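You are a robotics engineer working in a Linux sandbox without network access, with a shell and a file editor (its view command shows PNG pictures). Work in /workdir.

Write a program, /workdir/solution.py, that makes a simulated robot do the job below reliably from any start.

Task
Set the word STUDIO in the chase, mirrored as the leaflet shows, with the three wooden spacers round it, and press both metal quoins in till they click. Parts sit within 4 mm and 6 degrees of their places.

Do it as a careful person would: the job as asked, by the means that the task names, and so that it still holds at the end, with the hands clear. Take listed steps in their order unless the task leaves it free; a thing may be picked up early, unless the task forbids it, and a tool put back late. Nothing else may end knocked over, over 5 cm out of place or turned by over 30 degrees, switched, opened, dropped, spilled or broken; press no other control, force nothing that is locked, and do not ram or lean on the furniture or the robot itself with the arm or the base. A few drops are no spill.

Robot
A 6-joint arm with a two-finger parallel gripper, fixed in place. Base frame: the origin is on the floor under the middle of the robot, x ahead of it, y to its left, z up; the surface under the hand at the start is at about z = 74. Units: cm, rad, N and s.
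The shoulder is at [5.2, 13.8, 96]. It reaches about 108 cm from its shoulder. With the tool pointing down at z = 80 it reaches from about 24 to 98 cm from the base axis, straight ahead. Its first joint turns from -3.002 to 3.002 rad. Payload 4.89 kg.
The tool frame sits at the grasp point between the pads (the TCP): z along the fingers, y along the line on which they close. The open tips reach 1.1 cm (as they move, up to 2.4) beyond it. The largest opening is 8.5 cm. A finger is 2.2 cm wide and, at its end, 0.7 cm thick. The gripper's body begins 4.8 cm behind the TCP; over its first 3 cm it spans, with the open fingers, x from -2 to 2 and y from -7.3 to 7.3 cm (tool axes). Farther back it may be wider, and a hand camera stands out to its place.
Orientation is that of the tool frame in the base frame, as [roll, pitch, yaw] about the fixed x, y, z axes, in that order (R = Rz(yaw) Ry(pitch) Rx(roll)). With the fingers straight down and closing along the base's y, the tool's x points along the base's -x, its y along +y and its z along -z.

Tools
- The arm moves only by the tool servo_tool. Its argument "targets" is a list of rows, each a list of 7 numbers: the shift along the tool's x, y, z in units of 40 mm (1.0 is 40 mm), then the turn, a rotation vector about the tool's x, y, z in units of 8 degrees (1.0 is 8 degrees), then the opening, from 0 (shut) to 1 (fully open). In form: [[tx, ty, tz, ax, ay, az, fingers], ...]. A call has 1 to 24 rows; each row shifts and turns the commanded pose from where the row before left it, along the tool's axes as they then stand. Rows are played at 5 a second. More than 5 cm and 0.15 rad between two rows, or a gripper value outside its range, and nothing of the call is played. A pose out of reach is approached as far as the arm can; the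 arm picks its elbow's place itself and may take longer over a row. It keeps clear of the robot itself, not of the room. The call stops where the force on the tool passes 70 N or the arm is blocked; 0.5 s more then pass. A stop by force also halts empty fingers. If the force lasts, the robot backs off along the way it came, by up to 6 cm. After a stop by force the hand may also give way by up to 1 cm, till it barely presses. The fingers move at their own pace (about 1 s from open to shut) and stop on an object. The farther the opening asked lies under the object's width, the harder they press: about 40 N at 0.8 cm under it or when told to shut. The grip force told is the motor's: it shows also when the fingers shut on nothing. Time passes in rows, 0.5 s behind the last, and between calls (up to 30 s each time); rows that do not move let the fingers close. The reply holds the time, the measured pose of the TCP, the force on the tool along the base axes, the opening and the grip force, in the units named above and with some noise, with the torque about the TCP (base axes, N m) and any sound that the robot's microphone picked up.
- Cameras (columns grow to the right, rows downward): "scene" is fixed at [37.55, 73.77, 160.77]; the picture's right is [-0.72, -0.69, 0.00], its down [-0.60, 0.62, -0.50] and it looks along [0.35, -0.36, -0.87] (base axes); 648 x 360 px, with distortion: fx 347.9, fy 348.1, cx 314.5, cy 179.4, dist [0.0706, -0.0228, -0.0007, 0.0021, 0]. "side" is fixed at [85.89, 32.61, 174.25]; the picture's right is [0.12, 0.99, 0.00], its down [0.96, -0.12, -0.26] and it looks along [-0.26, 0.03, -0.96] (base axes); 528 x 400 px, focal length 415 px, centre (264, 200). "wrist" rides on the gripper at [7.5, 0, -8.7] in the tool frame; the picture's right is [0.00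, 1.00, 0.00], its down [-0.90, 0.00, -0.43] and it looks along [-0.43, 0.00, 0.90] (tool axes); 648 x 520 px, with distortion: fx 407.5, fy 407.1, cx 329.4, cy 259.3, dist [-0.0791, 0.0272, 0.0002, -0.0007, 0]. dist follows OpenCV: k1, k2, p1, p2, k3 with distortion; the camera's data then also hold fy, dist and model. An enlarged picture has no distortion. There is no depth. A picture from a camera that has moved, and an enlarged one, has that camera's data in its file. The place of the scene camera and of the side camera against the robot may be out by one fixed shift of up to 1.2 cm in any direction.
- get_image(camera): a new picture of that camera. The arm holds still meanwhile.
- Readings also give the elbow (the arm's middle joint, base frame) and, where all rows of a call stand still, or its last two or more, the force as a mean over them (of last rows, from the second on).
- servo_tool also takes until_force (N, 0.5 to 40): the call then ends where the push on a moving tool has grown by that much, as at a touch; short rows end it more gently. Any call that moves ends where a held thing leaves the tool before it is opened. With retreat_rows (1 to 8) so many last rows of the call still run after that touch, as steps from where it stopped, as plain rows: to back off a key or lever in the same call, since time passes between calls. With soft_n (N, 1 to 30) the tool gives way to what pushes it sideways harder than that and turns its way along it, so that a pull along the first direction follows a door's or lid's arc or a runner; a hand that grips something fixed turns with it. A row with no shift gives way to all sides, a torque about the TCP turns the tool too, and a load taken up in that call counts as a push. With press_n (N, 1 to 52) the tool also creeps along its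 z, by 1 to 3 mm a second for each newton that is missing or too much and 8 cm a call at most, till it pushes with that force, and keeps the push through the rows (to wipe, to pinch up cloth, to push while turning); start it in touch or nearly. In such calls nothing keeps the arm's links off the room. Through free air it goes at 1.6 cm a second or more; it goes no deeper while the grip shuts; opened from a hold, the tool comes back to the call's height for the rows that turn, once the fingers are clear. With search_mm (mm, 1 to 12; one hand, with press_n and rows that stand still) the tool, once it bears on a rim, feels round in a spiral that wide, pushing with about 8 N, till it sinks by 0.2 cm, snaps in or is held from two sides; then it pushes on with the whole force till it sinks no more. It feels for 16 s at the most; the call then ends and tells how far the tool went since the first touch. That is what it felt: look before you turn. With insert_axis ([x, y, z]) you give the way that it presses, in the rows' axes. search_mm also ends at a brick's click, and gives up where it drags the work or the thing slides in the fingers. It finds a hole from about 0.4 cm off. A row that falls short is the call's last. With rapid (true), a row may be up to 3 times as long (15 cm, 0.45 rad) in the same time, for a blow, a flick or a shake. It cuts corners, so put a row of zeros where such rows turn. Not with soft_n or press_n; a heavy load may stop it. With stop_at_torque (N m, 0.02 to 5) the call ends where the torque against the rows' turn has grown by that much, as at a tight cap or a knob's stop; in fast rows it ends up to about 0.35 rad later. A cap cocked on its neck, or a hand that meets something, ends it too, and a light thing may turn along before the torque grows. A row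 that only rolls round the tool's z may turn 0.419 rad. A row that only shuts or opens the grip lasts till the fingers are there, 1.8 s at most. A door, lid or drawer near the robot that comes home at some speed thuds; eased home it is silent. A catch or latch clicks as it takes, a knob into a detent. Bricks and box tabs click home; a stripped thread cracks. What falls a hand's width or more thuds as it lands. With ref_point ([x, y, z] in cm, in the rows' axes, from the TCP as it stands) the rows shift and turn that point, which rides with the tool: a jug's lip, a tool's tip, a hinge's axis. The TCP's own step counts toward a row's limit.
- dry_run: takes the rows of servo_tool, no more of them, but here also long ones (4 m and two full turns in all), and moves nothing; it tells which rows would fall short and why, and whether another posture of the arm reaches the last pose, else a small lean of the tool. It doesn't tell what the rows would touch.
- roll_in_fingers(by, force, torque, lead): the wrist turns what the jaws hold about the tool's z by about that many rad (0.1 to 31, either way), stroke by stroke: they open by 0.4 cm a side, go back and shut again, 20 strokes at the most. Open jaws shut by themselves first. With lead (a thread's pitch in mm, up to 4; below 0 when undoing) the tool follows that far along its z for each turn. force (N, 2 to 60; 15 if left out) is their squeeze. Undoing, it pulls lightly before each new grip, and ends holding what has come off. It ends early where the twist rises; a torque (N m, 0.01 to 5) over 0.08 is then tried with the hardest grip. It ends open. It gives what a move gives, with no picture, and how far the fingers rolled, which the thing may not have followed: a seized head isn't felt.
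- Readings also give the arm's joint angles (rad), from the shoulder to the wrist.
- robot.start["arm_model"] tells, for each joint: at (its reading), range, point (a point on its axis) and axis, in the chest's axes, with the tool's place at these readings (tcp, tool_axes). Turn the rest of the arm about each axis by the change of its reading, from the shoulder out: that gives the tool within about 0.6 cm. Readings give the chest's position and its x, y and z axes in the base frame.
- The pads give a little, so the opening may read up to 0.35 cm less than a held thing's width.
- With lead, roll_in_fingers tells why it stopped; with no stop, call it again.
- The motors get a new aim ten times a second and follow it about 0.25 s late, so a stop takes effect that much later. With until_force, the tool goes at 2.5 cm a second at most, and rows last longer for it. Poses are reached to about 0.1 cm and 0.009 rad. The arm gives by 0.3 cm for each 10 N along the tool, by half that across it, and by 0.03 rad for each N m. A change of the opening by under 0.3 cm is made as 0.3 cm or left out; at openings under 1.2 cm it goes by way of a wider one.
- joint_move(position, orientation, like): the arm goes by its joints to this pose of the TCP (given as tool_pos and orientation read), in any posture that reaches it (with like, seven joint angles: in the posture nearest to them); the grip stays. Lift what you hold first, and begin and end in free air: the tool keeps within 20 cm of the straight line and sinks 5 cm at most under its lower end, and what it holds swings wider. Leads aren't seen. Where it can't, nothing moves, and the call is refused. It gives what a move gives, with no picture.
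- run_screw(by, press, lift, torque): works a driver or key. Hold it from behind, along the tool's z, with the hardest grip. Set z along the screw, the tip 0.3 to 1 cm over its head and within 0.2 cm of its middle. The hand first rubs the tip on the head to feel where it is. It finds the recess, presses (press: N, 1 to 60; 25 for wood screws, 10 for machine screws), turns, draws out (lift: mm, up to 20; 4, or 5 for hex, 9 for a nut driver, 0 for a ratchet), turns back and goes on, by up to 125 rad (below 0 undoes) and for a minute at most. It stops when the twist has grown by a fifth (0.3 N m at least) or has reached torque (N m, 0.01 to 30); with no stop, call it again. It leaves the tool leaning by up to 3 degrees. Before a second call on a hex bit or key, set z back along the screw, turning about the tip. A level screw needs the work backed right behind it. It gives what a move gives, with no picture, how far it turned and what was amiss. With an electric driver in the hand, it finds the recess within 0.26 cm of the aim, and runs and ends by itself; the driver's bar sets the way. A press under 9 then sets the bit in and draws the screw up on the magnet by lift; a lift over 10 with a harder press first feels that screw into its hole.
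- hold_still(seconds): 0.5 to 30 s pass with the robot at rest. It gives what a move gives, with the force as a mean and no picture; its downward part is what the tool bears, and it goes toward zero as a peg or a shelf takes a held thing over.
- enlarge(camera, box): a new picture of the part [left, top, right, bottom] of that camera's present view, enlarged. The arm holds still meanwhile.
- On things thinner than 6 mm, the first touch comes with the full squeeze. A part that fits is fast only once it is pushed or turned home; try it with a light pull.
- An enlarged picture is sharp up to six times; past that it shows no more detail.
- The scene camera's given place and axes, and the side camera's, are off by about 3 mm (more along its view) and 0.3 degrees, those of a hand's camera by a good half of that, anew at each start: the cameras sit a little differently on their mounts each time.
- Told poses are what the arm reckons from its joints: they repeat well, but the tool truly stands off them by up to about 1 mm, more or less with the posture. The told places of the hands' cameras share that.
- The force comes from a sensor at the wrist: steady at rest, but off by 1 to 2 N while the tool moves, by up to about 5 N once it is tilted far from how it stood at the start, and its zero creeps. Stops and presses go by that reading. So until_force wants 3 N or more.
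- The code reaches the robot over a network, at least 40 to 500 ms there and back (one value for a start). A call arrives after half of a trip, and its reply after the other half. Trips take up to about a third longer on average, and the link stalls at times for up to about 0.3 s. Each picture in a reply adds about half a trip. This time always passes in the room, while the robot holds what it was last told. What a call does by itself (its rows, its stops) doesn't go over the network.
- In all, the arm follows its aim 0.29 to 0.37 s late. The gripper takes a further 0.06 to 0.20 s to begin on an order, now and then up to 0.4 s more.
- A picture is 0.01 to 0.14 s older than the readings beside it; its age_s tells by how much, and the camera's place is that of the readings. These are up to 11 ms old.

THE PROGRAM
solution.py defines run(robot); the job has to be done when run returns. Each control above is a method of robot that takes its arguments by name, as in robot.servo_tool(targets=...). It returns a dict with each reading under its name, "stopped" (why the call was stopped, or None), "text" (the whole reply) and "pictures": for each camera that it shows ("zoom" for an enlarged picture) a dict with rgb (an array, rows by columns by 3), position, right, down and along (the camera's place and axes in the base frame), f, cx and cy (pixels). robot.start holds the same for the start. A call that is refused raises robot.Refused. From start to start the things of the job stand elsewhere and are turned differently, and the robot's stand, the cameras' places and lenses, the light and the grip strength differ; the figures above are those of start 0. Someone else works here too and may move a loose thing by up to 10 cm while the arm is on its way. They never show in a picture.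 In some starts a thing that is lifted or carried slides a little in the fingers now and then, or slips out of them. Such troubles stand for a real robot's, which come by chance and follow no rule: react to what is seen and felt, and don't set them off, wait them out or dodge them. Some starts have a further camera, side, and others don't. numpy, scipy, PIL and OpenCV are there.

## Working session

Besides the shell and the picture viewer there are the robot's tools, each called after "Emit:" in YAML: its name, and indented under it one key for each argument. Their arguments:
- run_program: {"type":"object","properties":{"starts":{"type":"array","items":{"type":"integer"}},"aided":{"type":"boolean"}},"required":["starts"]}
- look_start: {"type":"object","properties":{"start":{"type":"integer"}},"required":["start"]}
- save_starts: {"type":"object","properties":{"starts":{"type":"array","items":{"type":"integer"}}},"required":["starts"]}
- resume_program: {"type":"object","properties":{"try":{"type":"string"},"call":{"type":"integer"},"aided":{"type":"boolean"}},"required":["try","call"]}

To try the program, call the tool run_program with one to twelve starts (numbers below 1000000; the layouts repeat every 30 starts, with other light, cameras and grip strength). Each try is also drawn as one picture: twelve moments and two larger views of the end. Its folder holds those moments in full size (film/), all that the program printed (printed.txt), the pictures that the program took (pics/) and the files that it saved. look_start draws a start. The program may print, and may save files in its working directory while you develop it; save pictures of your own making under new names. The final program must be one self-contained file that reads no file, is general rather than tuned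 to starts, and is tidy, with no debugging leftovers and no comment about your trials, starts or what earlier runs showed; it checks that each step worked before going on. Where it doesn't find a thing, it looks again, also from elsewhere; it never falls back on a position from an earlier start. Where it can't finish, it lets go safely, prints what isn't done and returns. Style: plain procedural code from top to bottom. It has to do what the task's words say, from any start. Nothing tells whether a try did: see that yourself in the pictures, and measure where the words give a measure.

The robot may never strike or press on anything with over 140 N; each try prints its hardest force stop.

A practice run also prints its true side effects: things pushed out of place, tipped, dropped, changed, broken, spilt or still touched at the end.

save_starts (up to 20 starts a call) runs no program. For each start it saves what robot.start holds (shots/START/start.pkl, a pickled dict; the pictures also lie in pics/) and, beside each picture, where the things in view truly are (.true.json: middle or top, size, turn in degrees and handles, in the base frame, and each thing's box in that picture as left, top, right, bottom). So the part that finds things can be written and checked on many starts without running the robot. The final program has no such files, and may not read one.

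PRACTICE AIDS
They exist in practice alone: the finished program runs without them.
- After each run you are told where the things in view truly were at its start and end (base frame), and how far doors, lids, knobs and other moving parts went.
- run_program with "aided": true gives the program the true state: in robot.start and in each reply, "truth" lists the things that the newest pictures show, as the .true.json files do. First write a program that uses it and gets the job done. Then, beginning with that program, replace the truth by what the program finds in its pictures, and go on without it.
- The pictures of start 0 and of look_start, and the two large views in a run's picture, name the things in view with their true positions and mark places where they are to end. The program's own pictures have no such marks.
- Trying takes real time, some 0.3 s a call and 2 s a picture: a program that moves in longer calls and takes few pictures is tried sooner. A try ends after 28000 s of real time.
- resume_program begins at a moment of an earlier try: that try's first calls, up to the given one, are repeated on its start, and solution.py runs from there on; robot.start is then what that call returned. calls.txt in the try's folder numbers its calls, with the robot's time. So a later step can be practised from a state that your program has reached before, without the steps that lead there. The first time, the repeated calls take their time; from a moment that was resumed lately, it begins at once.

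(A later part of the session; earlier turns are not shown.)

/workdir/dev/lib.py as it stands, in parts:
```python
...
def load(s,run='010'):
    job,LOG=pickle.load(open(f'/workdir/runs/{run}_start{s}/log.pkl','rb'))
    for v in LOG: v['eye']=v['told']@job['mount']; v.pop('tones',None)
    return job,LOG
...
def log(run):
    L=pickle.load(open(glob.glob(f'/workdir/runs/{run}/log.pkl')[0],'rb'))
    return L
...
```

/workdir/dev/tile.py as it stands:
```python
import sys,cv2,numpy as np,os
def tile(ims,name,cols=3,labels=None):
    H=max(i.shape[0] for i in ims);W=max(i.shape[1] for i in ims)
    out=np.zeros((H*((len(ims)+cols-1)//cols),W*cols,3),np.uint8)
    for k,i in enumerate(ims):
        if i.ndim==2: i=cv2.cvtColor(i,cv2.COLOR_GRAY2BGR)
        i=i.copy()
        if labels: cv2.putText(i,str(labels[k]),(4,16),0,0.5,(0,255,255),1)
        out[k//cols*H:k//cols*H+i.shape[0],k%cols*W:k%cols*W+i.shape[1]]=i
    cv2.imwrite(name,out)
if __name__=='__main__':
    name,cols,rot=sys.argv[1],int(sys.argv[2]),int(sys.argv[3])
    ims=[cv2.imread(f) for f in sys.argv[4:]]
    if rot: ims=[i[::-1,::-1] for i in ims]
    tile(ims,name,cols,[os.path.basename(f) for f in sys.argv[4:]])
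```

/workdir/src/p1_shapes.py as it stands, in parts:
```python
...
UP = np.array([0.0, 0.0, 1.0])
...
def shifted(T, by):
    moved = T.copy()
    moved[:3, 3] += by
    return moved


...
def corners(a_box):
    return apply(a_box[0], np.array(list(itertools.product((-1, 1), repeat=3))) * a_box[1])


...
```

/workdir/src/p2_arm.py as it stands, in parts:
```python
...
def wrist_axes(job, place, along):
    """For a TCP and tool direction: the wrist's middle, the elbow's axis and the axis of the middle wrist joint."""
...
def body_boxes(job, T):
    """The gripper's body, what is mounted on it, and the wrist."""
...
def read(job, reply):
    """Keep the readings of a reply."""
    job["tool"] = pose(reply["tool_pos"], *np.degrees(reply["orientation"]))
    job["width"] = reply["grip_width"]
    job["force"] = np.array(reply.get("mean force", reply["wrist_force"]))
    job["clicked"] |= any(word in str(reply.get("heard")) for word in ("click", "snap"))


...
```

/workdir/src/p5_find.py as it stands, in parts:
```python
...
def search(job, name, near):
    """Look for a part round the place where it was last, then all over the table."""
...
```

View /workdir/v/a.png

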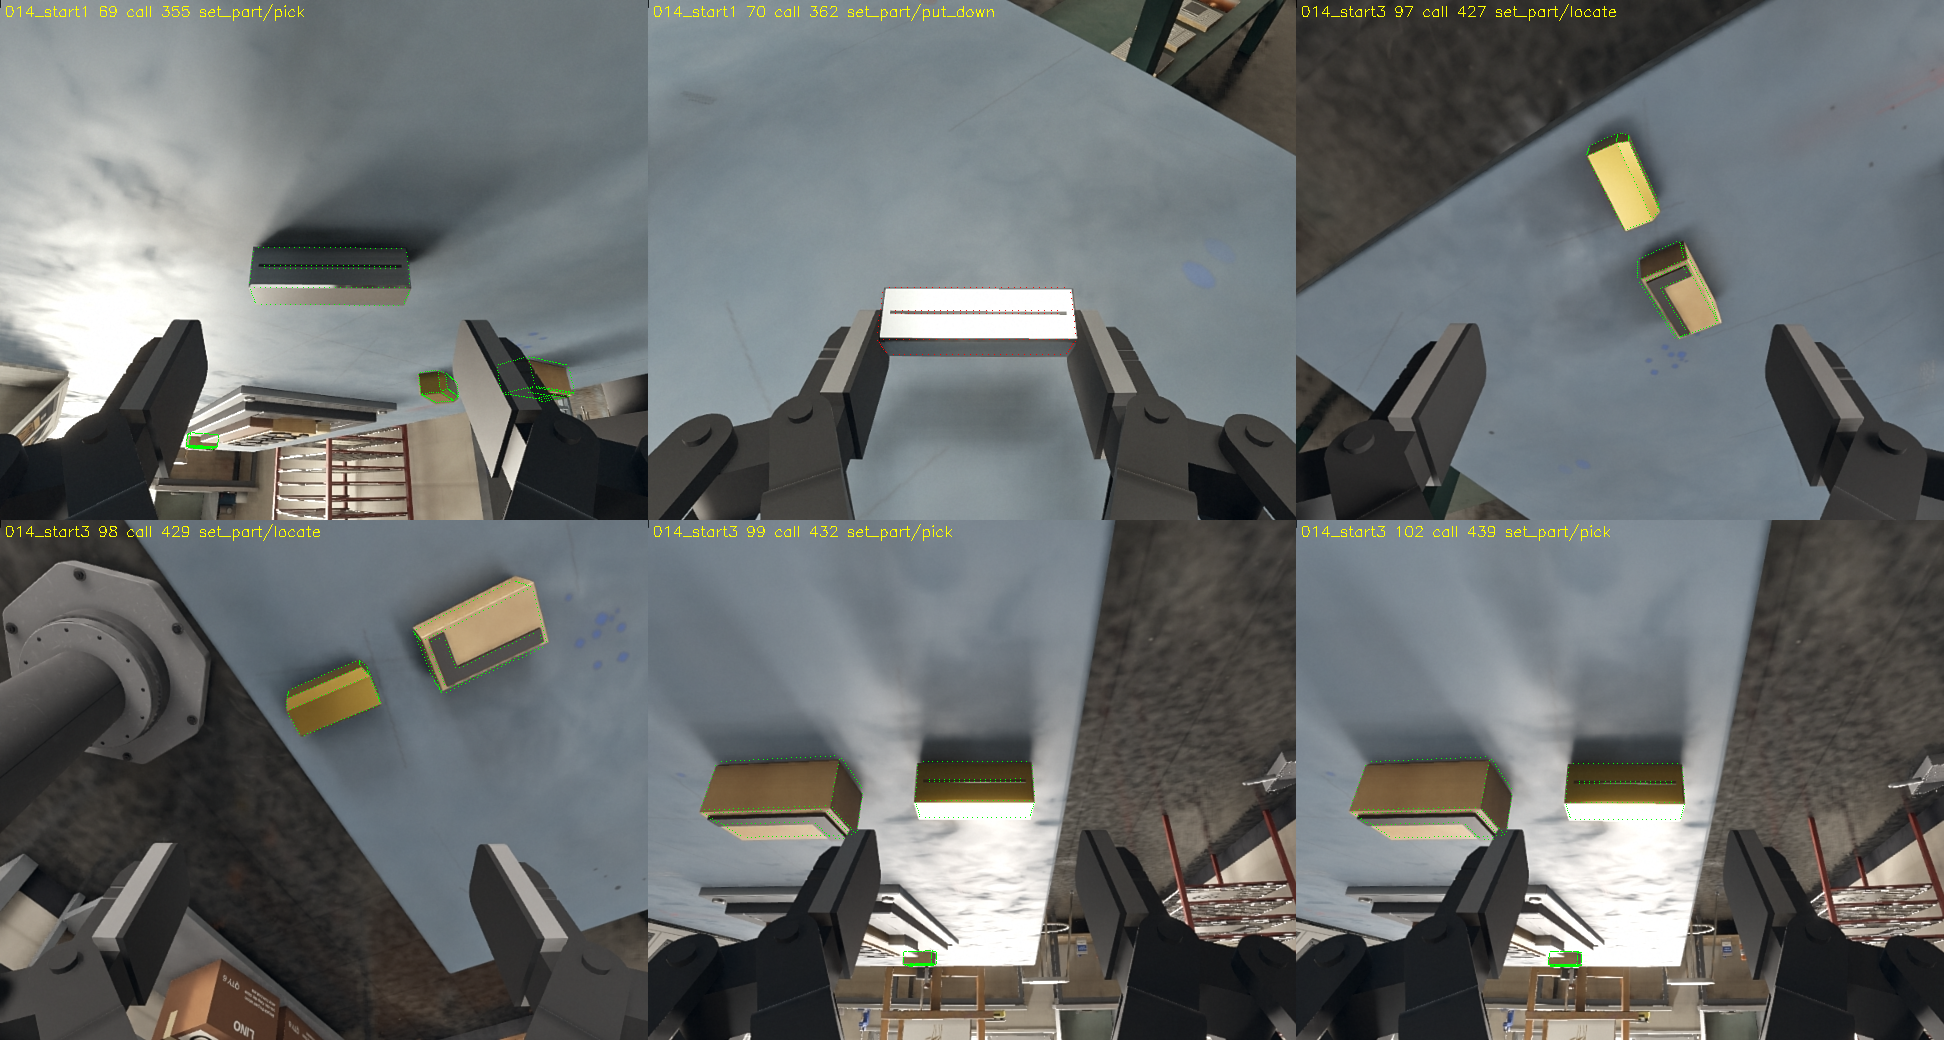

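View /workdir/runs/014_start1/film.png

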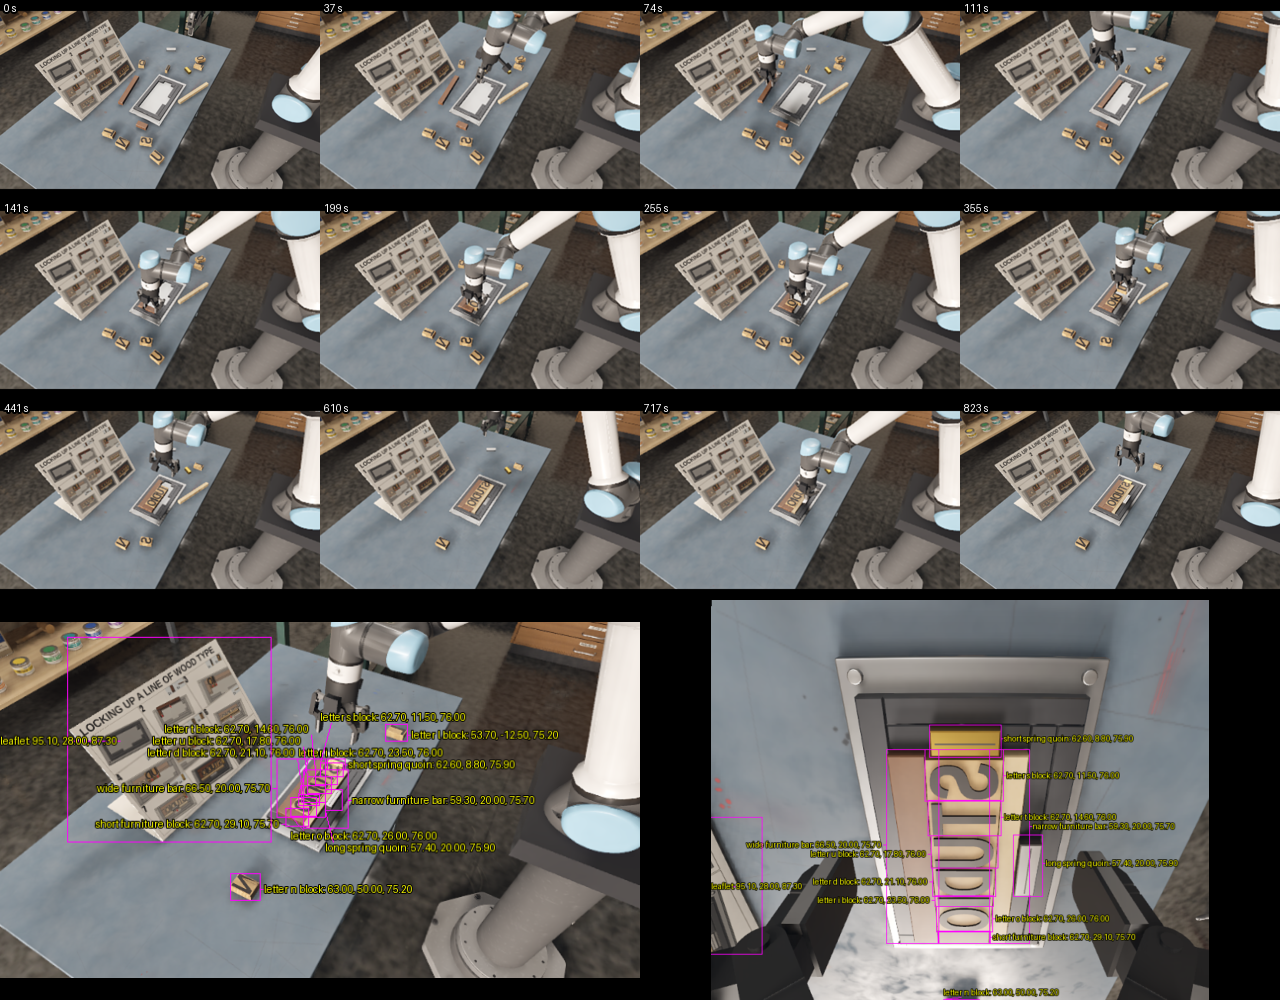

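```bash
cd /workdir/dev; cat > t18.py <<'E'
from lib import *
np.set_printoptions(precision=2,suppress=True)
L=log('014_start1'); j=L[70]['job']
T=shifted(j['tool'],-1*UP)
print(T)
w,s,a=wrist_axes(j,T[:3,3],T[:3,2]); print('wrist',w,'side',s,'ahead',a,'w1',w-10*a-13.4*s, 'sh',j['shoulder'], norm(w-10*a-13.4*s-j['shoulder']))
for b in body_boxes(j,T): print(corners(b).min(0),corners(b).max(0))
import pickle
st=pickle.load(open('/workdir/shots/1/start.pkl','rb')); print(st['arm_model'],st['chest position'],st['joint angles'],st['elbow'])
print(L[70]['job']['parts'].keys())
E
python3 t18.py; ls /workdir/runs/014_start1/pics | head; grep -n "blocked" /workdir/runs/*/trace.txt | cut -c1-200
```

```text
[[  0.4   -0.71   0.58  70.61]
 [ -0.41  -0.71  -0.58 -17.6 ]
 [  0.82  -0.    -0.57  78.13]
 [  0.     0.     0.     1.  ]]
wrist [56.61 -3.56 92.01] side [0.33 0.94 0.  ] ahead [ 0.58 -0.2   0.79] w1 [ 46.38 -14.18  84.11] sh [ 6.01  0.   95.98] 44.40161961721613
[ 62.13 -18.66  79.24] [71.69 -9.11 84.37]
[ 48.8  -17.41  79.43] [70.43  4.25 98.62]
[ 60.56 -13.56  77.44] [66.6  -7.52 82.27]
[ 63.52 -18.1   85.17] [ 71.08 -10.52  93.49]
[42.54 -9.59 77.1 ] [62.32  6.45 95.08]
[ 37.57 -22.73  77.1 ] [57.44  0.79 91.13]
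{'at': [-0.29967, 0.00716, 0.0, 1.81828, 1.82404, 1.57062, -0.2995], 'range': [[-2.96706, 2.96706], [-1.65806, 1.95477], [0.0, 0.0], [0.03491, 2.86234], [-1.15192, 4.76475], [-2.96706, 2.96706], [-3.05433, 3.05433]], 'point': [[6.0, 0.0, 0.0], [10.07, 13.18, 0.0], [10.07, 13.18, 0.0], [6.5, 0.58, 42.5], [42.74, -10.62, 32.62], [46.49, 1.51, 32.62], [56.03, -1.43, 22.6]], 'axis': [[0.0, 0.0, 1.0], [0.2952, 0.9554, 0.0], [0.0, 0.0, 0.0], [0.2952, 0.9554, 0.0], [-0.2952, -0.9554, 0.0], [-0.9554, 0.2952, 0.0016], [-0.0015, 0.0006, -1.0]], 'slides': [False, False, False, False, False, False, False], 'tcp': [56.01, -1.42, 8.4], 'tool_axes': [[-1.0, 0.0002, 0.0015], [0.0002, 1.0, 0.0006], [-0.0015, 0.0006, -1.0]]} [0.01, -0.0, 95.98] [-0.3, 0.007, 0.0, 1.819, 1.824, 1.571, -0.3] [6.51, 0.61, 138.49]
dict_keys(['N', 'L', 'short quoin', 'wide bar', 'block', 'O', 'I', 'D', 'U', 'T', 'S', 'narrow bar'])
000_scene.json
000_scene.png
000_side.json
000_side.png
000_wrist.json
000_wrist.png
002_wrist.json
002_wrist.png
005_wrist.json
005_wrist.png
/workdir/runs/014_start1/trace.txt:342:365   . until=4.0 part [39.02 9.08 1.85 | -0.4 -0.3 134.7] F [-2.1 -0.3 -1.9] w 5.8 stopped in row 15: the arm was blocked (forearm on something outside); the co
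```

```bash
cd /workdir/dev; python3 - <<'E'
from lib import *
L=log('014_start1'); last=None
for i,v in enumerate(L):
    t=v['truth'].get('L')
    if t and t['centre']!=last: print(i,v['call'],v['tag'],t['centre']); last=t['centre']
E
cd /workdir; cp solution.py /tmp/keep.py; cat > solution.py <<'E'
def run(robot):
    print(robot.start['text'])
    r=robot.get_image(camera='scene')
    r=robot.enlarge(camera='scene',box=[300,20,600,200])
    r=robot.get_image(camera='side')
E
```

```text
4 10 survey [53.5, -12.5, 75.2]
71 369 set_part/recover/put_down [53.7, -12.5, 75.2]
```

Emit:
resume_program:
  try: "014_start1"
  call: 365
  aided: true

```text
start 1: the program ran to its end; ended at 643 s after 3 calls; force stops 0; side effects: tf quoin long is still touched; picture: runs/015_start1/film.png
truly, at the start (base frame, cm): wide furniture bar middle [78.5, 22.5, 74.9], turned 99.0 degrees; narrow furniture bar middle [48.0, 7.8, 74.9], turned 68.0 degrees; short furniture block middle [60.6, 38.2, 74.9], turned 95.0 degrees; letter o block middle [55.0, -19.0, 75.2], turned -37.0 degrees; letter i block middle [68.3, -1.7, 75.2], turned -172.0 degrees; letter d block middle [83.5, 1.8, 75.2], turned -158.0 degrees; letter u block middle [47.2, 48.2, 75.2], turned -101.0 degrees; letter t block middle [71.0, 49.0, 75.2], turned 98.0 degrees; letter s block middle [54.6, 44.4, 75.2], turned -70.0 degrees; short spring quoin middle [57.5, -6.7, 74.8], turned -123.0 degrees; long spring quoin middle [74.9, -19.4, 74.8], turned 29.0 degrees; letter l block middle [53.5, -12.5, 75.2], turned -92.0 degrees
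truly, at the end (base frame, cm): wide furniture bar middle [66.5, 20.0, 75.7], turned 90.0 degrees; narrow furniture bar middle [59.3, 20.0, 75.7], turned 90.0 degrees; short furniture block middle [62.7, 29.1, 75.7], turned 90.0 degrees; letter o block middle [62.7, 26.0, 76.0], turned 90.0 degrees; letter i block middle [62.7, 23.5, 76.0], turned -90.0 degrees; letter d block middle [62.7, 21.1, 76.0], turned -90.0 degrees; letter u block middle [62.7, 17.8, 76.0], turned -90.0 degrees; letter t block middle [62.7, 14.6, 76.0], turned -90.0 degrees; letter s block middle [62.7, 11.5, 76.0], turned -90.0 degrees; short spring quoin middle [57.5, -6.7, 74.8], turned -123.0 degrees; long spring quoin middle [72.0, -19.0, 77.1], turned 45.0 degrees
t: 642.1
tool_pos: [70.57, -17.57, 78.02]
orientation: [-3.127, -1.035, -0.798]
wrist_force: [-0.3, 2.1, -1.9]
ft_torque: [-0.19, -0.1, -0.14]
grip_width: 5.8
grip_force: 40.6
joint angles: [-0.33, 0.958, 0.0, 1.984, 3.929, 1.955, -2.89]
elbow: [39.09, -10.59, 120.5]
joints allow a turn about the tool's z of: [5.934, -0.175]
the forearm leant on something, up to 77 N
chest position: [0.01, -0.0, 95.98]
chest axes: [[1.0, 0.0, 0.0], [0.0, 1.0, 0.0], [0.0, 0.0, 1.0]]
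hardest press of base, trunk or arm so far: 76 N
stops so far: 1
stopped in row 15: the arm was blocked (forearm on something outside); the commanded pose is now the measured one
```

```bash
cd /workdir; ls runs/015_start1/pics; cd dev; python3 - <<'E'
from lib import *
fs=sorted(glob.glob('/workdir/runs/015_start1/pics/*.png'))
ims=[cv2.resize(cv2.imread(f),(760,480)) for f in fs if 'zoom' in f or 'side' in f][-2:]
tile(ims,'/workdir/v/a.png',2,['a','b'])
E
```

```text
413_scene.json
413_scene.png
414_zoom.json
414_zoom.png
415_side.json
415_side.png
```

View /workdir/v/a.png

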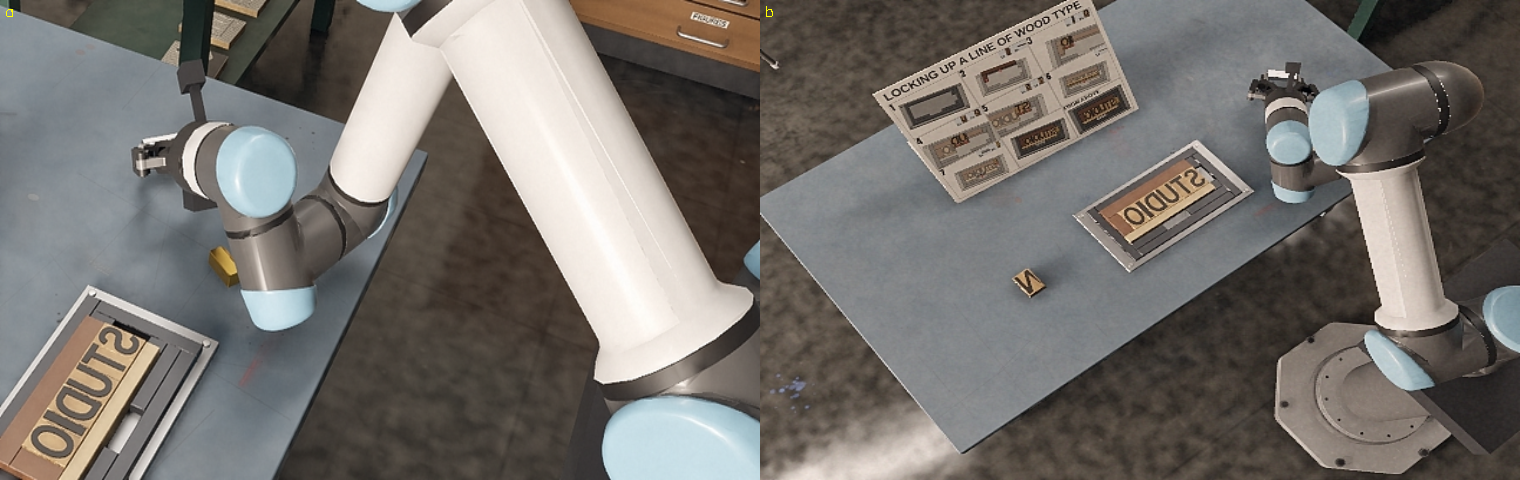

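```bash
cd /workdir; cp /tmp/keep.py solution.py; for d in runs/013_* runs/014_*; do python3 - $d <<'E'
import sys,re
d=sys.argv[1]; L=open(d+'/trace.txt').read().split('\n'); C={int(l.split()[0]):float(l.split()[1]) for l in open(d+'/calls.txt') if l[0].isdigit()}
out=[]
for i,l in enumerate(L):
    if 'press_quoin' in l:
        zs=[re.search(r'\[\S+ \S+ (\S+)',x).group(1)+('*' if 'SNAP' in x else '') for x in L[i+1:i+4] if ' . ' in x]
        out.append('/'.join(zs))
    if ' pick ' in l: pk=i
    if 'TROUBLE' in l and 'left the tool' in l:
        n0=[int(x.split()[0]) for x in L[pk:i] if ' . until=5' in x][0]+1
        out.append(f"slip {L[pk].split()[2]} after {C[int(l.split()[0])]-C[n0]:.1f}s")
print(d[5:],*out)
E
done; grep -h "misfit" runs/014_*/trace.txt | awk '$4<3{printf "%s ", $4}'; echo; grep -h -B2 "misfit -> 0" runs/014_*/trace.txt | grep noted | sed 's/.*noted//' | tr '\n' ' '
```

```text
013_start0 4.58 4.57
013_start1
013_start10 4.59 4.60
013_start2 4.58 4.58
013_start3 slip D after 4.8s
013_start4 slip narrow after 3.8s
013_start5 4.61 4.61
013_start6 4.59 4.57
013_start7 slip long after 3.8s 4.58 4.58
013_start9 4.58 4.60
014_start1 4.58/4.45* 4.56/4.43*
014_start19 slip D after 3.2s 4.57/4.46* 4.59/4.45*
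014_start3 slip U after 5.0s slip S after 5.5s slip long after 7.3s 4.59/4.46*
014_start4 slip O after 3.4s 4.57/4.43* 4.56/4.43*
0.09 0.13 0.12 0.09 0.11 0.08 0.09 0.06 1.05 0.11 0.16 0.05 0.26 0.15 0.26 0.29 0.14 0.09 0.13 0.20 0.09 0.12 1.72 0.12 0.15 0.11 0.25 0.19 0.32 0.17 0.14 0.03 0.09 0.10 0.09 0.10 0.10 0.23 0.10 0.34 0.19 0.14 0.13 0.12 0.10 0.15 0.14 0.22 0.20 0.16 0.22 0.20 
 wide bar:0.79 I:0.73  block:0.77  O:0.80 I:0.60  I:0.77  D:0.79  U:0.77  T:0.82 L:0.71  S:0.83  narrow bar:0.79  long quoin:0.78 short quoin:0.68  long quoin:0.77  short quoin:0.71  short quoin:0.70  wide bar:0.80 L:0.74  block:0.71  O:0.76  I:0.73  D:0.77 short quoin:0.59  U:0.74 short quoin:0.59  T:0.81  S:0.83 L:0.72  narrow bar:0.78 N:0.58  long quoin:0.79 short quoin:0.65  long quoin:0.79  short quoin:0.68  short quoin:0.69  wide bar:0.79 L:0.53  block:0.78  O:0.80  I:0.76  D:0.80  U:0.80  T:0.82 L:0.73  S:0.81  narrow bar:0.80  long quoin:0.77  long quoin:0.77  wide bar:0.78  block:0.80  O:0.78  I:0.75  D:0.77  U:0.78  T:0.84 L:0.77  S:0.82  narrow bar:0.71 N:0.69  long quoin:0.78 short quoin:0.53  long quoin:0.79  short quoin:0.64  short quoin:0.65 
```

```bash
cd /workdir; for s in 1 19; do n=$(grep -n "misfit -> 1\.[07]" runs/014_start$s/trace.txt | head -1 | cut -d: -f1); sed -n "$((n-18)),+36p" runs/014_start$s/trace.txt | grep -v "snap\|seed" | cut -c1-170; echo; done; for s in 1 19 3 4; do grep -B2 "misfit -> 0.\(2[3-9]\|3\)" runs/014_start$s/trace.txt | cut -c1-100 | grep -v "^--" | paste - - -; done
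```

```text
288   last look 0.91 0.99
289   . until=5 tool [13.95 -15.71 2.81 | 179.7 0.1 -21.6] F [-1.5 -0.   0.7] w 3.56 
291  seat_bar narrow bar
294   grip change narrow bar [0.04 0.02 0.00 | 0.0 0.0 -0.2] sup (0.83, 0.80, 0.92) TRUE [ 0.04  0.06 -0.  ] tilt 0
297   . until=4.0 part [0.66 -4.30 2.30 | -0.2 0.1 -0.2] F [-1.1 -0.2 -0.7] w 1.69 
298   . until=4.0 part [0.67 -3.68 2.25 | -0.4 0.1 -0.2] F [-1.1 -0.3 -0.1] w 1.69 TOUCH
300   . until=5 part [0.88 -3.67 2.15 | -0.1 -4.6 -0.2] F [-0.2 -0.6  0.1] w 1.69 
301   . until=4.0 part [-0.07 -3.69 2.18 | -0.1 -4.8 -0.2] F [ 0.4 -0.1  0.5] w 1.69 TOUCH
302   . until=4 part [-0.04 -3.70 1.96 | 0.1 -3.3 -0.1] F [-1.1 -1.3  1.3] w 1.69 TOUCH
302   let_go 0.70
304  locate narrow bar
308   noted narrow bar:0.81
308  locate -> [59.14 19.83 76.24 | -1.2 2.8 90.1]
308  misfit -> 1.05
308  coax narrow bar
308   shove narrow bar 0 -1.00
314    . until=4.0 tool [12.14 -3.79 3.49 | 180.0 0.5 0.2] F [-1.2 -0.2  0.5] w 0.0 
315    . until=5.0 tool [11.38 -3.81 3.53 | 180.0 0.4 0.2] F [-0.6 -0.   0.1] w 0.0 
317   shove narrow bar 1 1 -6.00
321    . until=4.0 tool [-5.96 -6.22 3.58 | 179.9 0.0 -89.8] F [-0.8  0.1  0.7] w 0.0 
322    . until=5.0 tool [-6.01 -5.64 3.55 | 179.9 -0.1 -89.8] F [-0.4 -0.7  0.6] w 0.0 TOUCH
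324   shove narrow bar 1 1 6.00
330    . until=4.0 tool [5.97 -6.22 3.61 | 179.9 -0.3 -89.9] F [-1.3 -0.3  0.9] w 0.0 
331    . until=5.0 tool [5.98 -5.62 3.59 | 179.9 -0.3 -89.9] F [-1.5 -0.8  0.4] w 0.0 TOUCH
337   . until=4.0 tool [-8.55 -3.78 4.22 | -180.0 0.1 0.1] F [-0.8  0.4  1.5] w 0.0 TOUCH
343   . until=4.0 tool [8.54 -3.88 4.21 | 179.7 0.1 0.0] F [-1.  -0.3  1. ] w 0.0 TOUCH
343  locate narrow bar
348   noted narrow bar:0.79
348  locate -> [59.09 20.08 75.76 | 2.0 -0.2 90.0]

341   last look 0.88 0.97
342   . until=5 tool [-4.40 -13.76 2.87 | 179.9 0.0 -7.5] F [ 0.2 -0.8  0. ] w 3.48 
344  seat_bar narrow bar
347   grip change narrow bar [0.03 0.05 0.00 | -0.0 0.0 -0.2] sup (0.81, 0.85, 0.94) TRUE [0.   0.09 0.02] tilt 0
350   . until=4.0 part [0.70 -4.28 2.29 | 0.2 -0.1 -0.1] F [ 0.1 -0.5 -0.7] w 1.68 
351   . until=4.0 part [0.69 -3.67 2.29 | 0.2 -0.1 -0.0] F [ 0.3 -1.6 -0.5] w 1.68 TOUCH
353   . until=5 part [0.89 -3.69 2.16 | 0.1 -4.4 -0.0] F [ 0.4 -1.3 -1. ] w 1.68 
354   . until=4.0 part [-0.06 -3.68 2.14 | 0.1 -4.6 -0.1] F [ 1.4 -0.9 -1.4] w 1.68 TOUCH
355   . until=4 part [-0.02 -3.69 1.94 | 0.1 -2.6 -0.0] F [ 1.7 -0.4  0.6] w 1.68 TOUCH
355   let_go 0.70
357  locate narrow bar
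361   noted narrow bar:0.80 N:0.65
361  locate -> [64.10 19.98 75.66 | 100.4 -0.2 89.8]
361  misfit -> 1.72
361  coax narrow bar
361   shove narrow bar 1 1 6.00
365    . until=4.0 tool [5.97 -6.52 3.59 | 180.0 0.0 -90.0] F [ 0.4 -0.8  0. ] w 0.0 
366    . until=5.0 tool [6.01 -5.68 3.53 | 180.0 -0.1 -90.0] F [ 0.1 -1.7 -0.7] w 0.0 TOUCH
368   shove narrow bar 1 1 -6.00
371    . until=4.0 tool [-6.00 -6.49 3.57 | 180.0 0.0 -90.0] F [ 0.9 -1.  -0.1] w 0.0 
372    . until=5.0 tool [-5.96 -5.67 3.55 | 180.0 -0.1 -90.0] F [ 0.5 -1.5 -0.7] w 0.0 TOUCH
377   . until=4.0 tool [-8.50 -3.76 4.24 | -179.8 0.0 -0.1] F [ 0.1 -0.2  0.3] w 0.0 TOUCH
382   . until=4.0 tool [8.52 -3.77 4.26 | -179.9 0.0 -0.1] F [ 0.1 -0.4 -0.1] w 0.0 TOUCH
382  locate narrow bar
387   noted narrow bar:0.78 N:0.58
387  locate -> [64.13 19.98 75.72 | 3.5 -0.1 89.9]
387  misfit -> 0.12
387 set_part long quoin

457   noted short quoin:0.71	457  locate -> [62.51 8.97 75.89 | 4.5 -0.2 0.2]	457  misfit -> 0.26
59   noted wide bar:0.80 L:0.74	59  locate -> [71.33 20.04 75.74 | -2.0 -0.6 -90.3]	59  misfit -> 0.26
103   noted block:0.71	103  locate -> [67.57 29.01 75.66 | -1.9 -4.6 -90.5]	103  misfit -> 0.29
486   noted short quoin:0.68	486  locate -> [67.52 8.85 75.90 | 4.3 -1.0 -0.1]	486  misfit -> 0.25
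61   noted wide bar:0.79 L:0.53	61  locate -> [76.32 25.09 75.91 | -1.4 -0.6 -90.3]	61  misfit -> 0.32
414   noted long quoin:0.77	414  locate -> [67.42 25.07 76.02 | 3.0 -0.1 -90.0]	414  misfit -> 0.23
59   noted wide bar:0.78	59  locate -> [71.40 30.10 75.98 | -3.5 -0.3 -90.3]	59  misfit -> 0.34
```

```bash
cd /workdir; for d in runs/013_* runs/014_*; do python3 - $d <<'E'
import sys,re
d=sys.argv[1]; L=open(d+'/trace.txt').read().split('\n')
for i,l in enumerate(L):
    if 'seat_bar narrow' in l:
        r=[re.search(r'part \[(\S+ \S+ \S+) \| \S+ \S+ (\S+)\]',x) for x in L[i+1:i+10] if ' . ' in x and 'part' in x]
        print(d[5:],*[f'[{m.group(1)} {m.group(2)}]' for m in r[1:]])
E
done
```

```text
013_start0 [0.73 -3.73 2.28 -0.1] [0.73 -3.73 2.28 0.0] [0.91 -3.72 2.24 -0.1] [-0.07 -3.76 2.22 -0.1] [-0.04 -3.77 1.92 0.0]
013_start1 [0.73 -3.70 2.22 -0.2] [0.73 -3.70 2.22 -0.2] [0.92 -3.74 2.18 -0.2] [-0.04 -3.75 2.10 -0.3] [-0.02 -3.72 1.89 -0.2]
013_start10 [0.74 -3.68 2.27 -0.0] [0.74 -3.68 2.27 -0.0] [0.94 -3.66 2.19 -0.2] [-0.01 -3.70 2.23 -0.2] [0.03 -3.70 1.93 -0.2]
013_start2 [0.74 -3.77 2.28 0.0] [0.73 -3.78 2.29 0.0] [0.89 -3.82 2.21 0.3] [-0.09 -3.81 2.12 0.4] [-0.05 -3.81 1.89 0.1]
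013_start4
013_start5 [0.77 -3.79 2.27 0.2] [0.77 -3.80 2.29 0.2] [0.94 -3.80 2.16 0.2] [-0.01 -3.78 2.20 0.2] [0.00 -3.81 1.92 0.1]
013_start6 [0.74 -3.73 2.32 -0.1] [0.76 -3.75 2.40 -0.1] [0.92 -3.75 2.23 -0.1] [-0.03 -3.75 2.17 -0.1] [0.01 -3.75 1.92 -0.1]
013_start7 [0.68 -3.67 2.29 -0.1] [0.68 -3.67 2.30 -0.1] [0.90 -3.72 2.15 -0.1] [-0.12 -3.69 2.18 -0.2] [-0.07 -3.70 1.94 -0.1]
013_start9 [0.69 -3.72 2.35 -0.2] [0.69 -3.72 2.35 -0.2] [0.88 -3.77 2.23 0.0] [-0.06 -3.81 2.25 0.0] [-0.00 -3.79 1.91 0.0]
014_start1 [0.67 -3.68 2.25 -0.2] [0.88 -3.67 2.15 -0.2] [-0.07 -3.69 2.18 -0.2] [-0.04 -3.70 1.96 -0.1]
014_start19 [0.69 -3.67 2.29 -0.0] [0.89 -3.69 2.16 -0.0] [-0.06 -3.68 2.14 -0.1] [-0.02 -3.69 1.94 -0.0]
014_start3 [0.64 -3.67 2.31 -0.1] [0.93 -3.69 2.26 -0.1] [-0.07 -3.73 2.20 -0.1] [-0.05 -3.71 1.99 -0.1]
014_start4 [0.68 -3.73 2.30 -0.1] [0.91 -3.70 2.22 -0.1] [-0.08 -3.71 2.23 -0.1] [-0.06 -3.72 1.90 -0.2]
```

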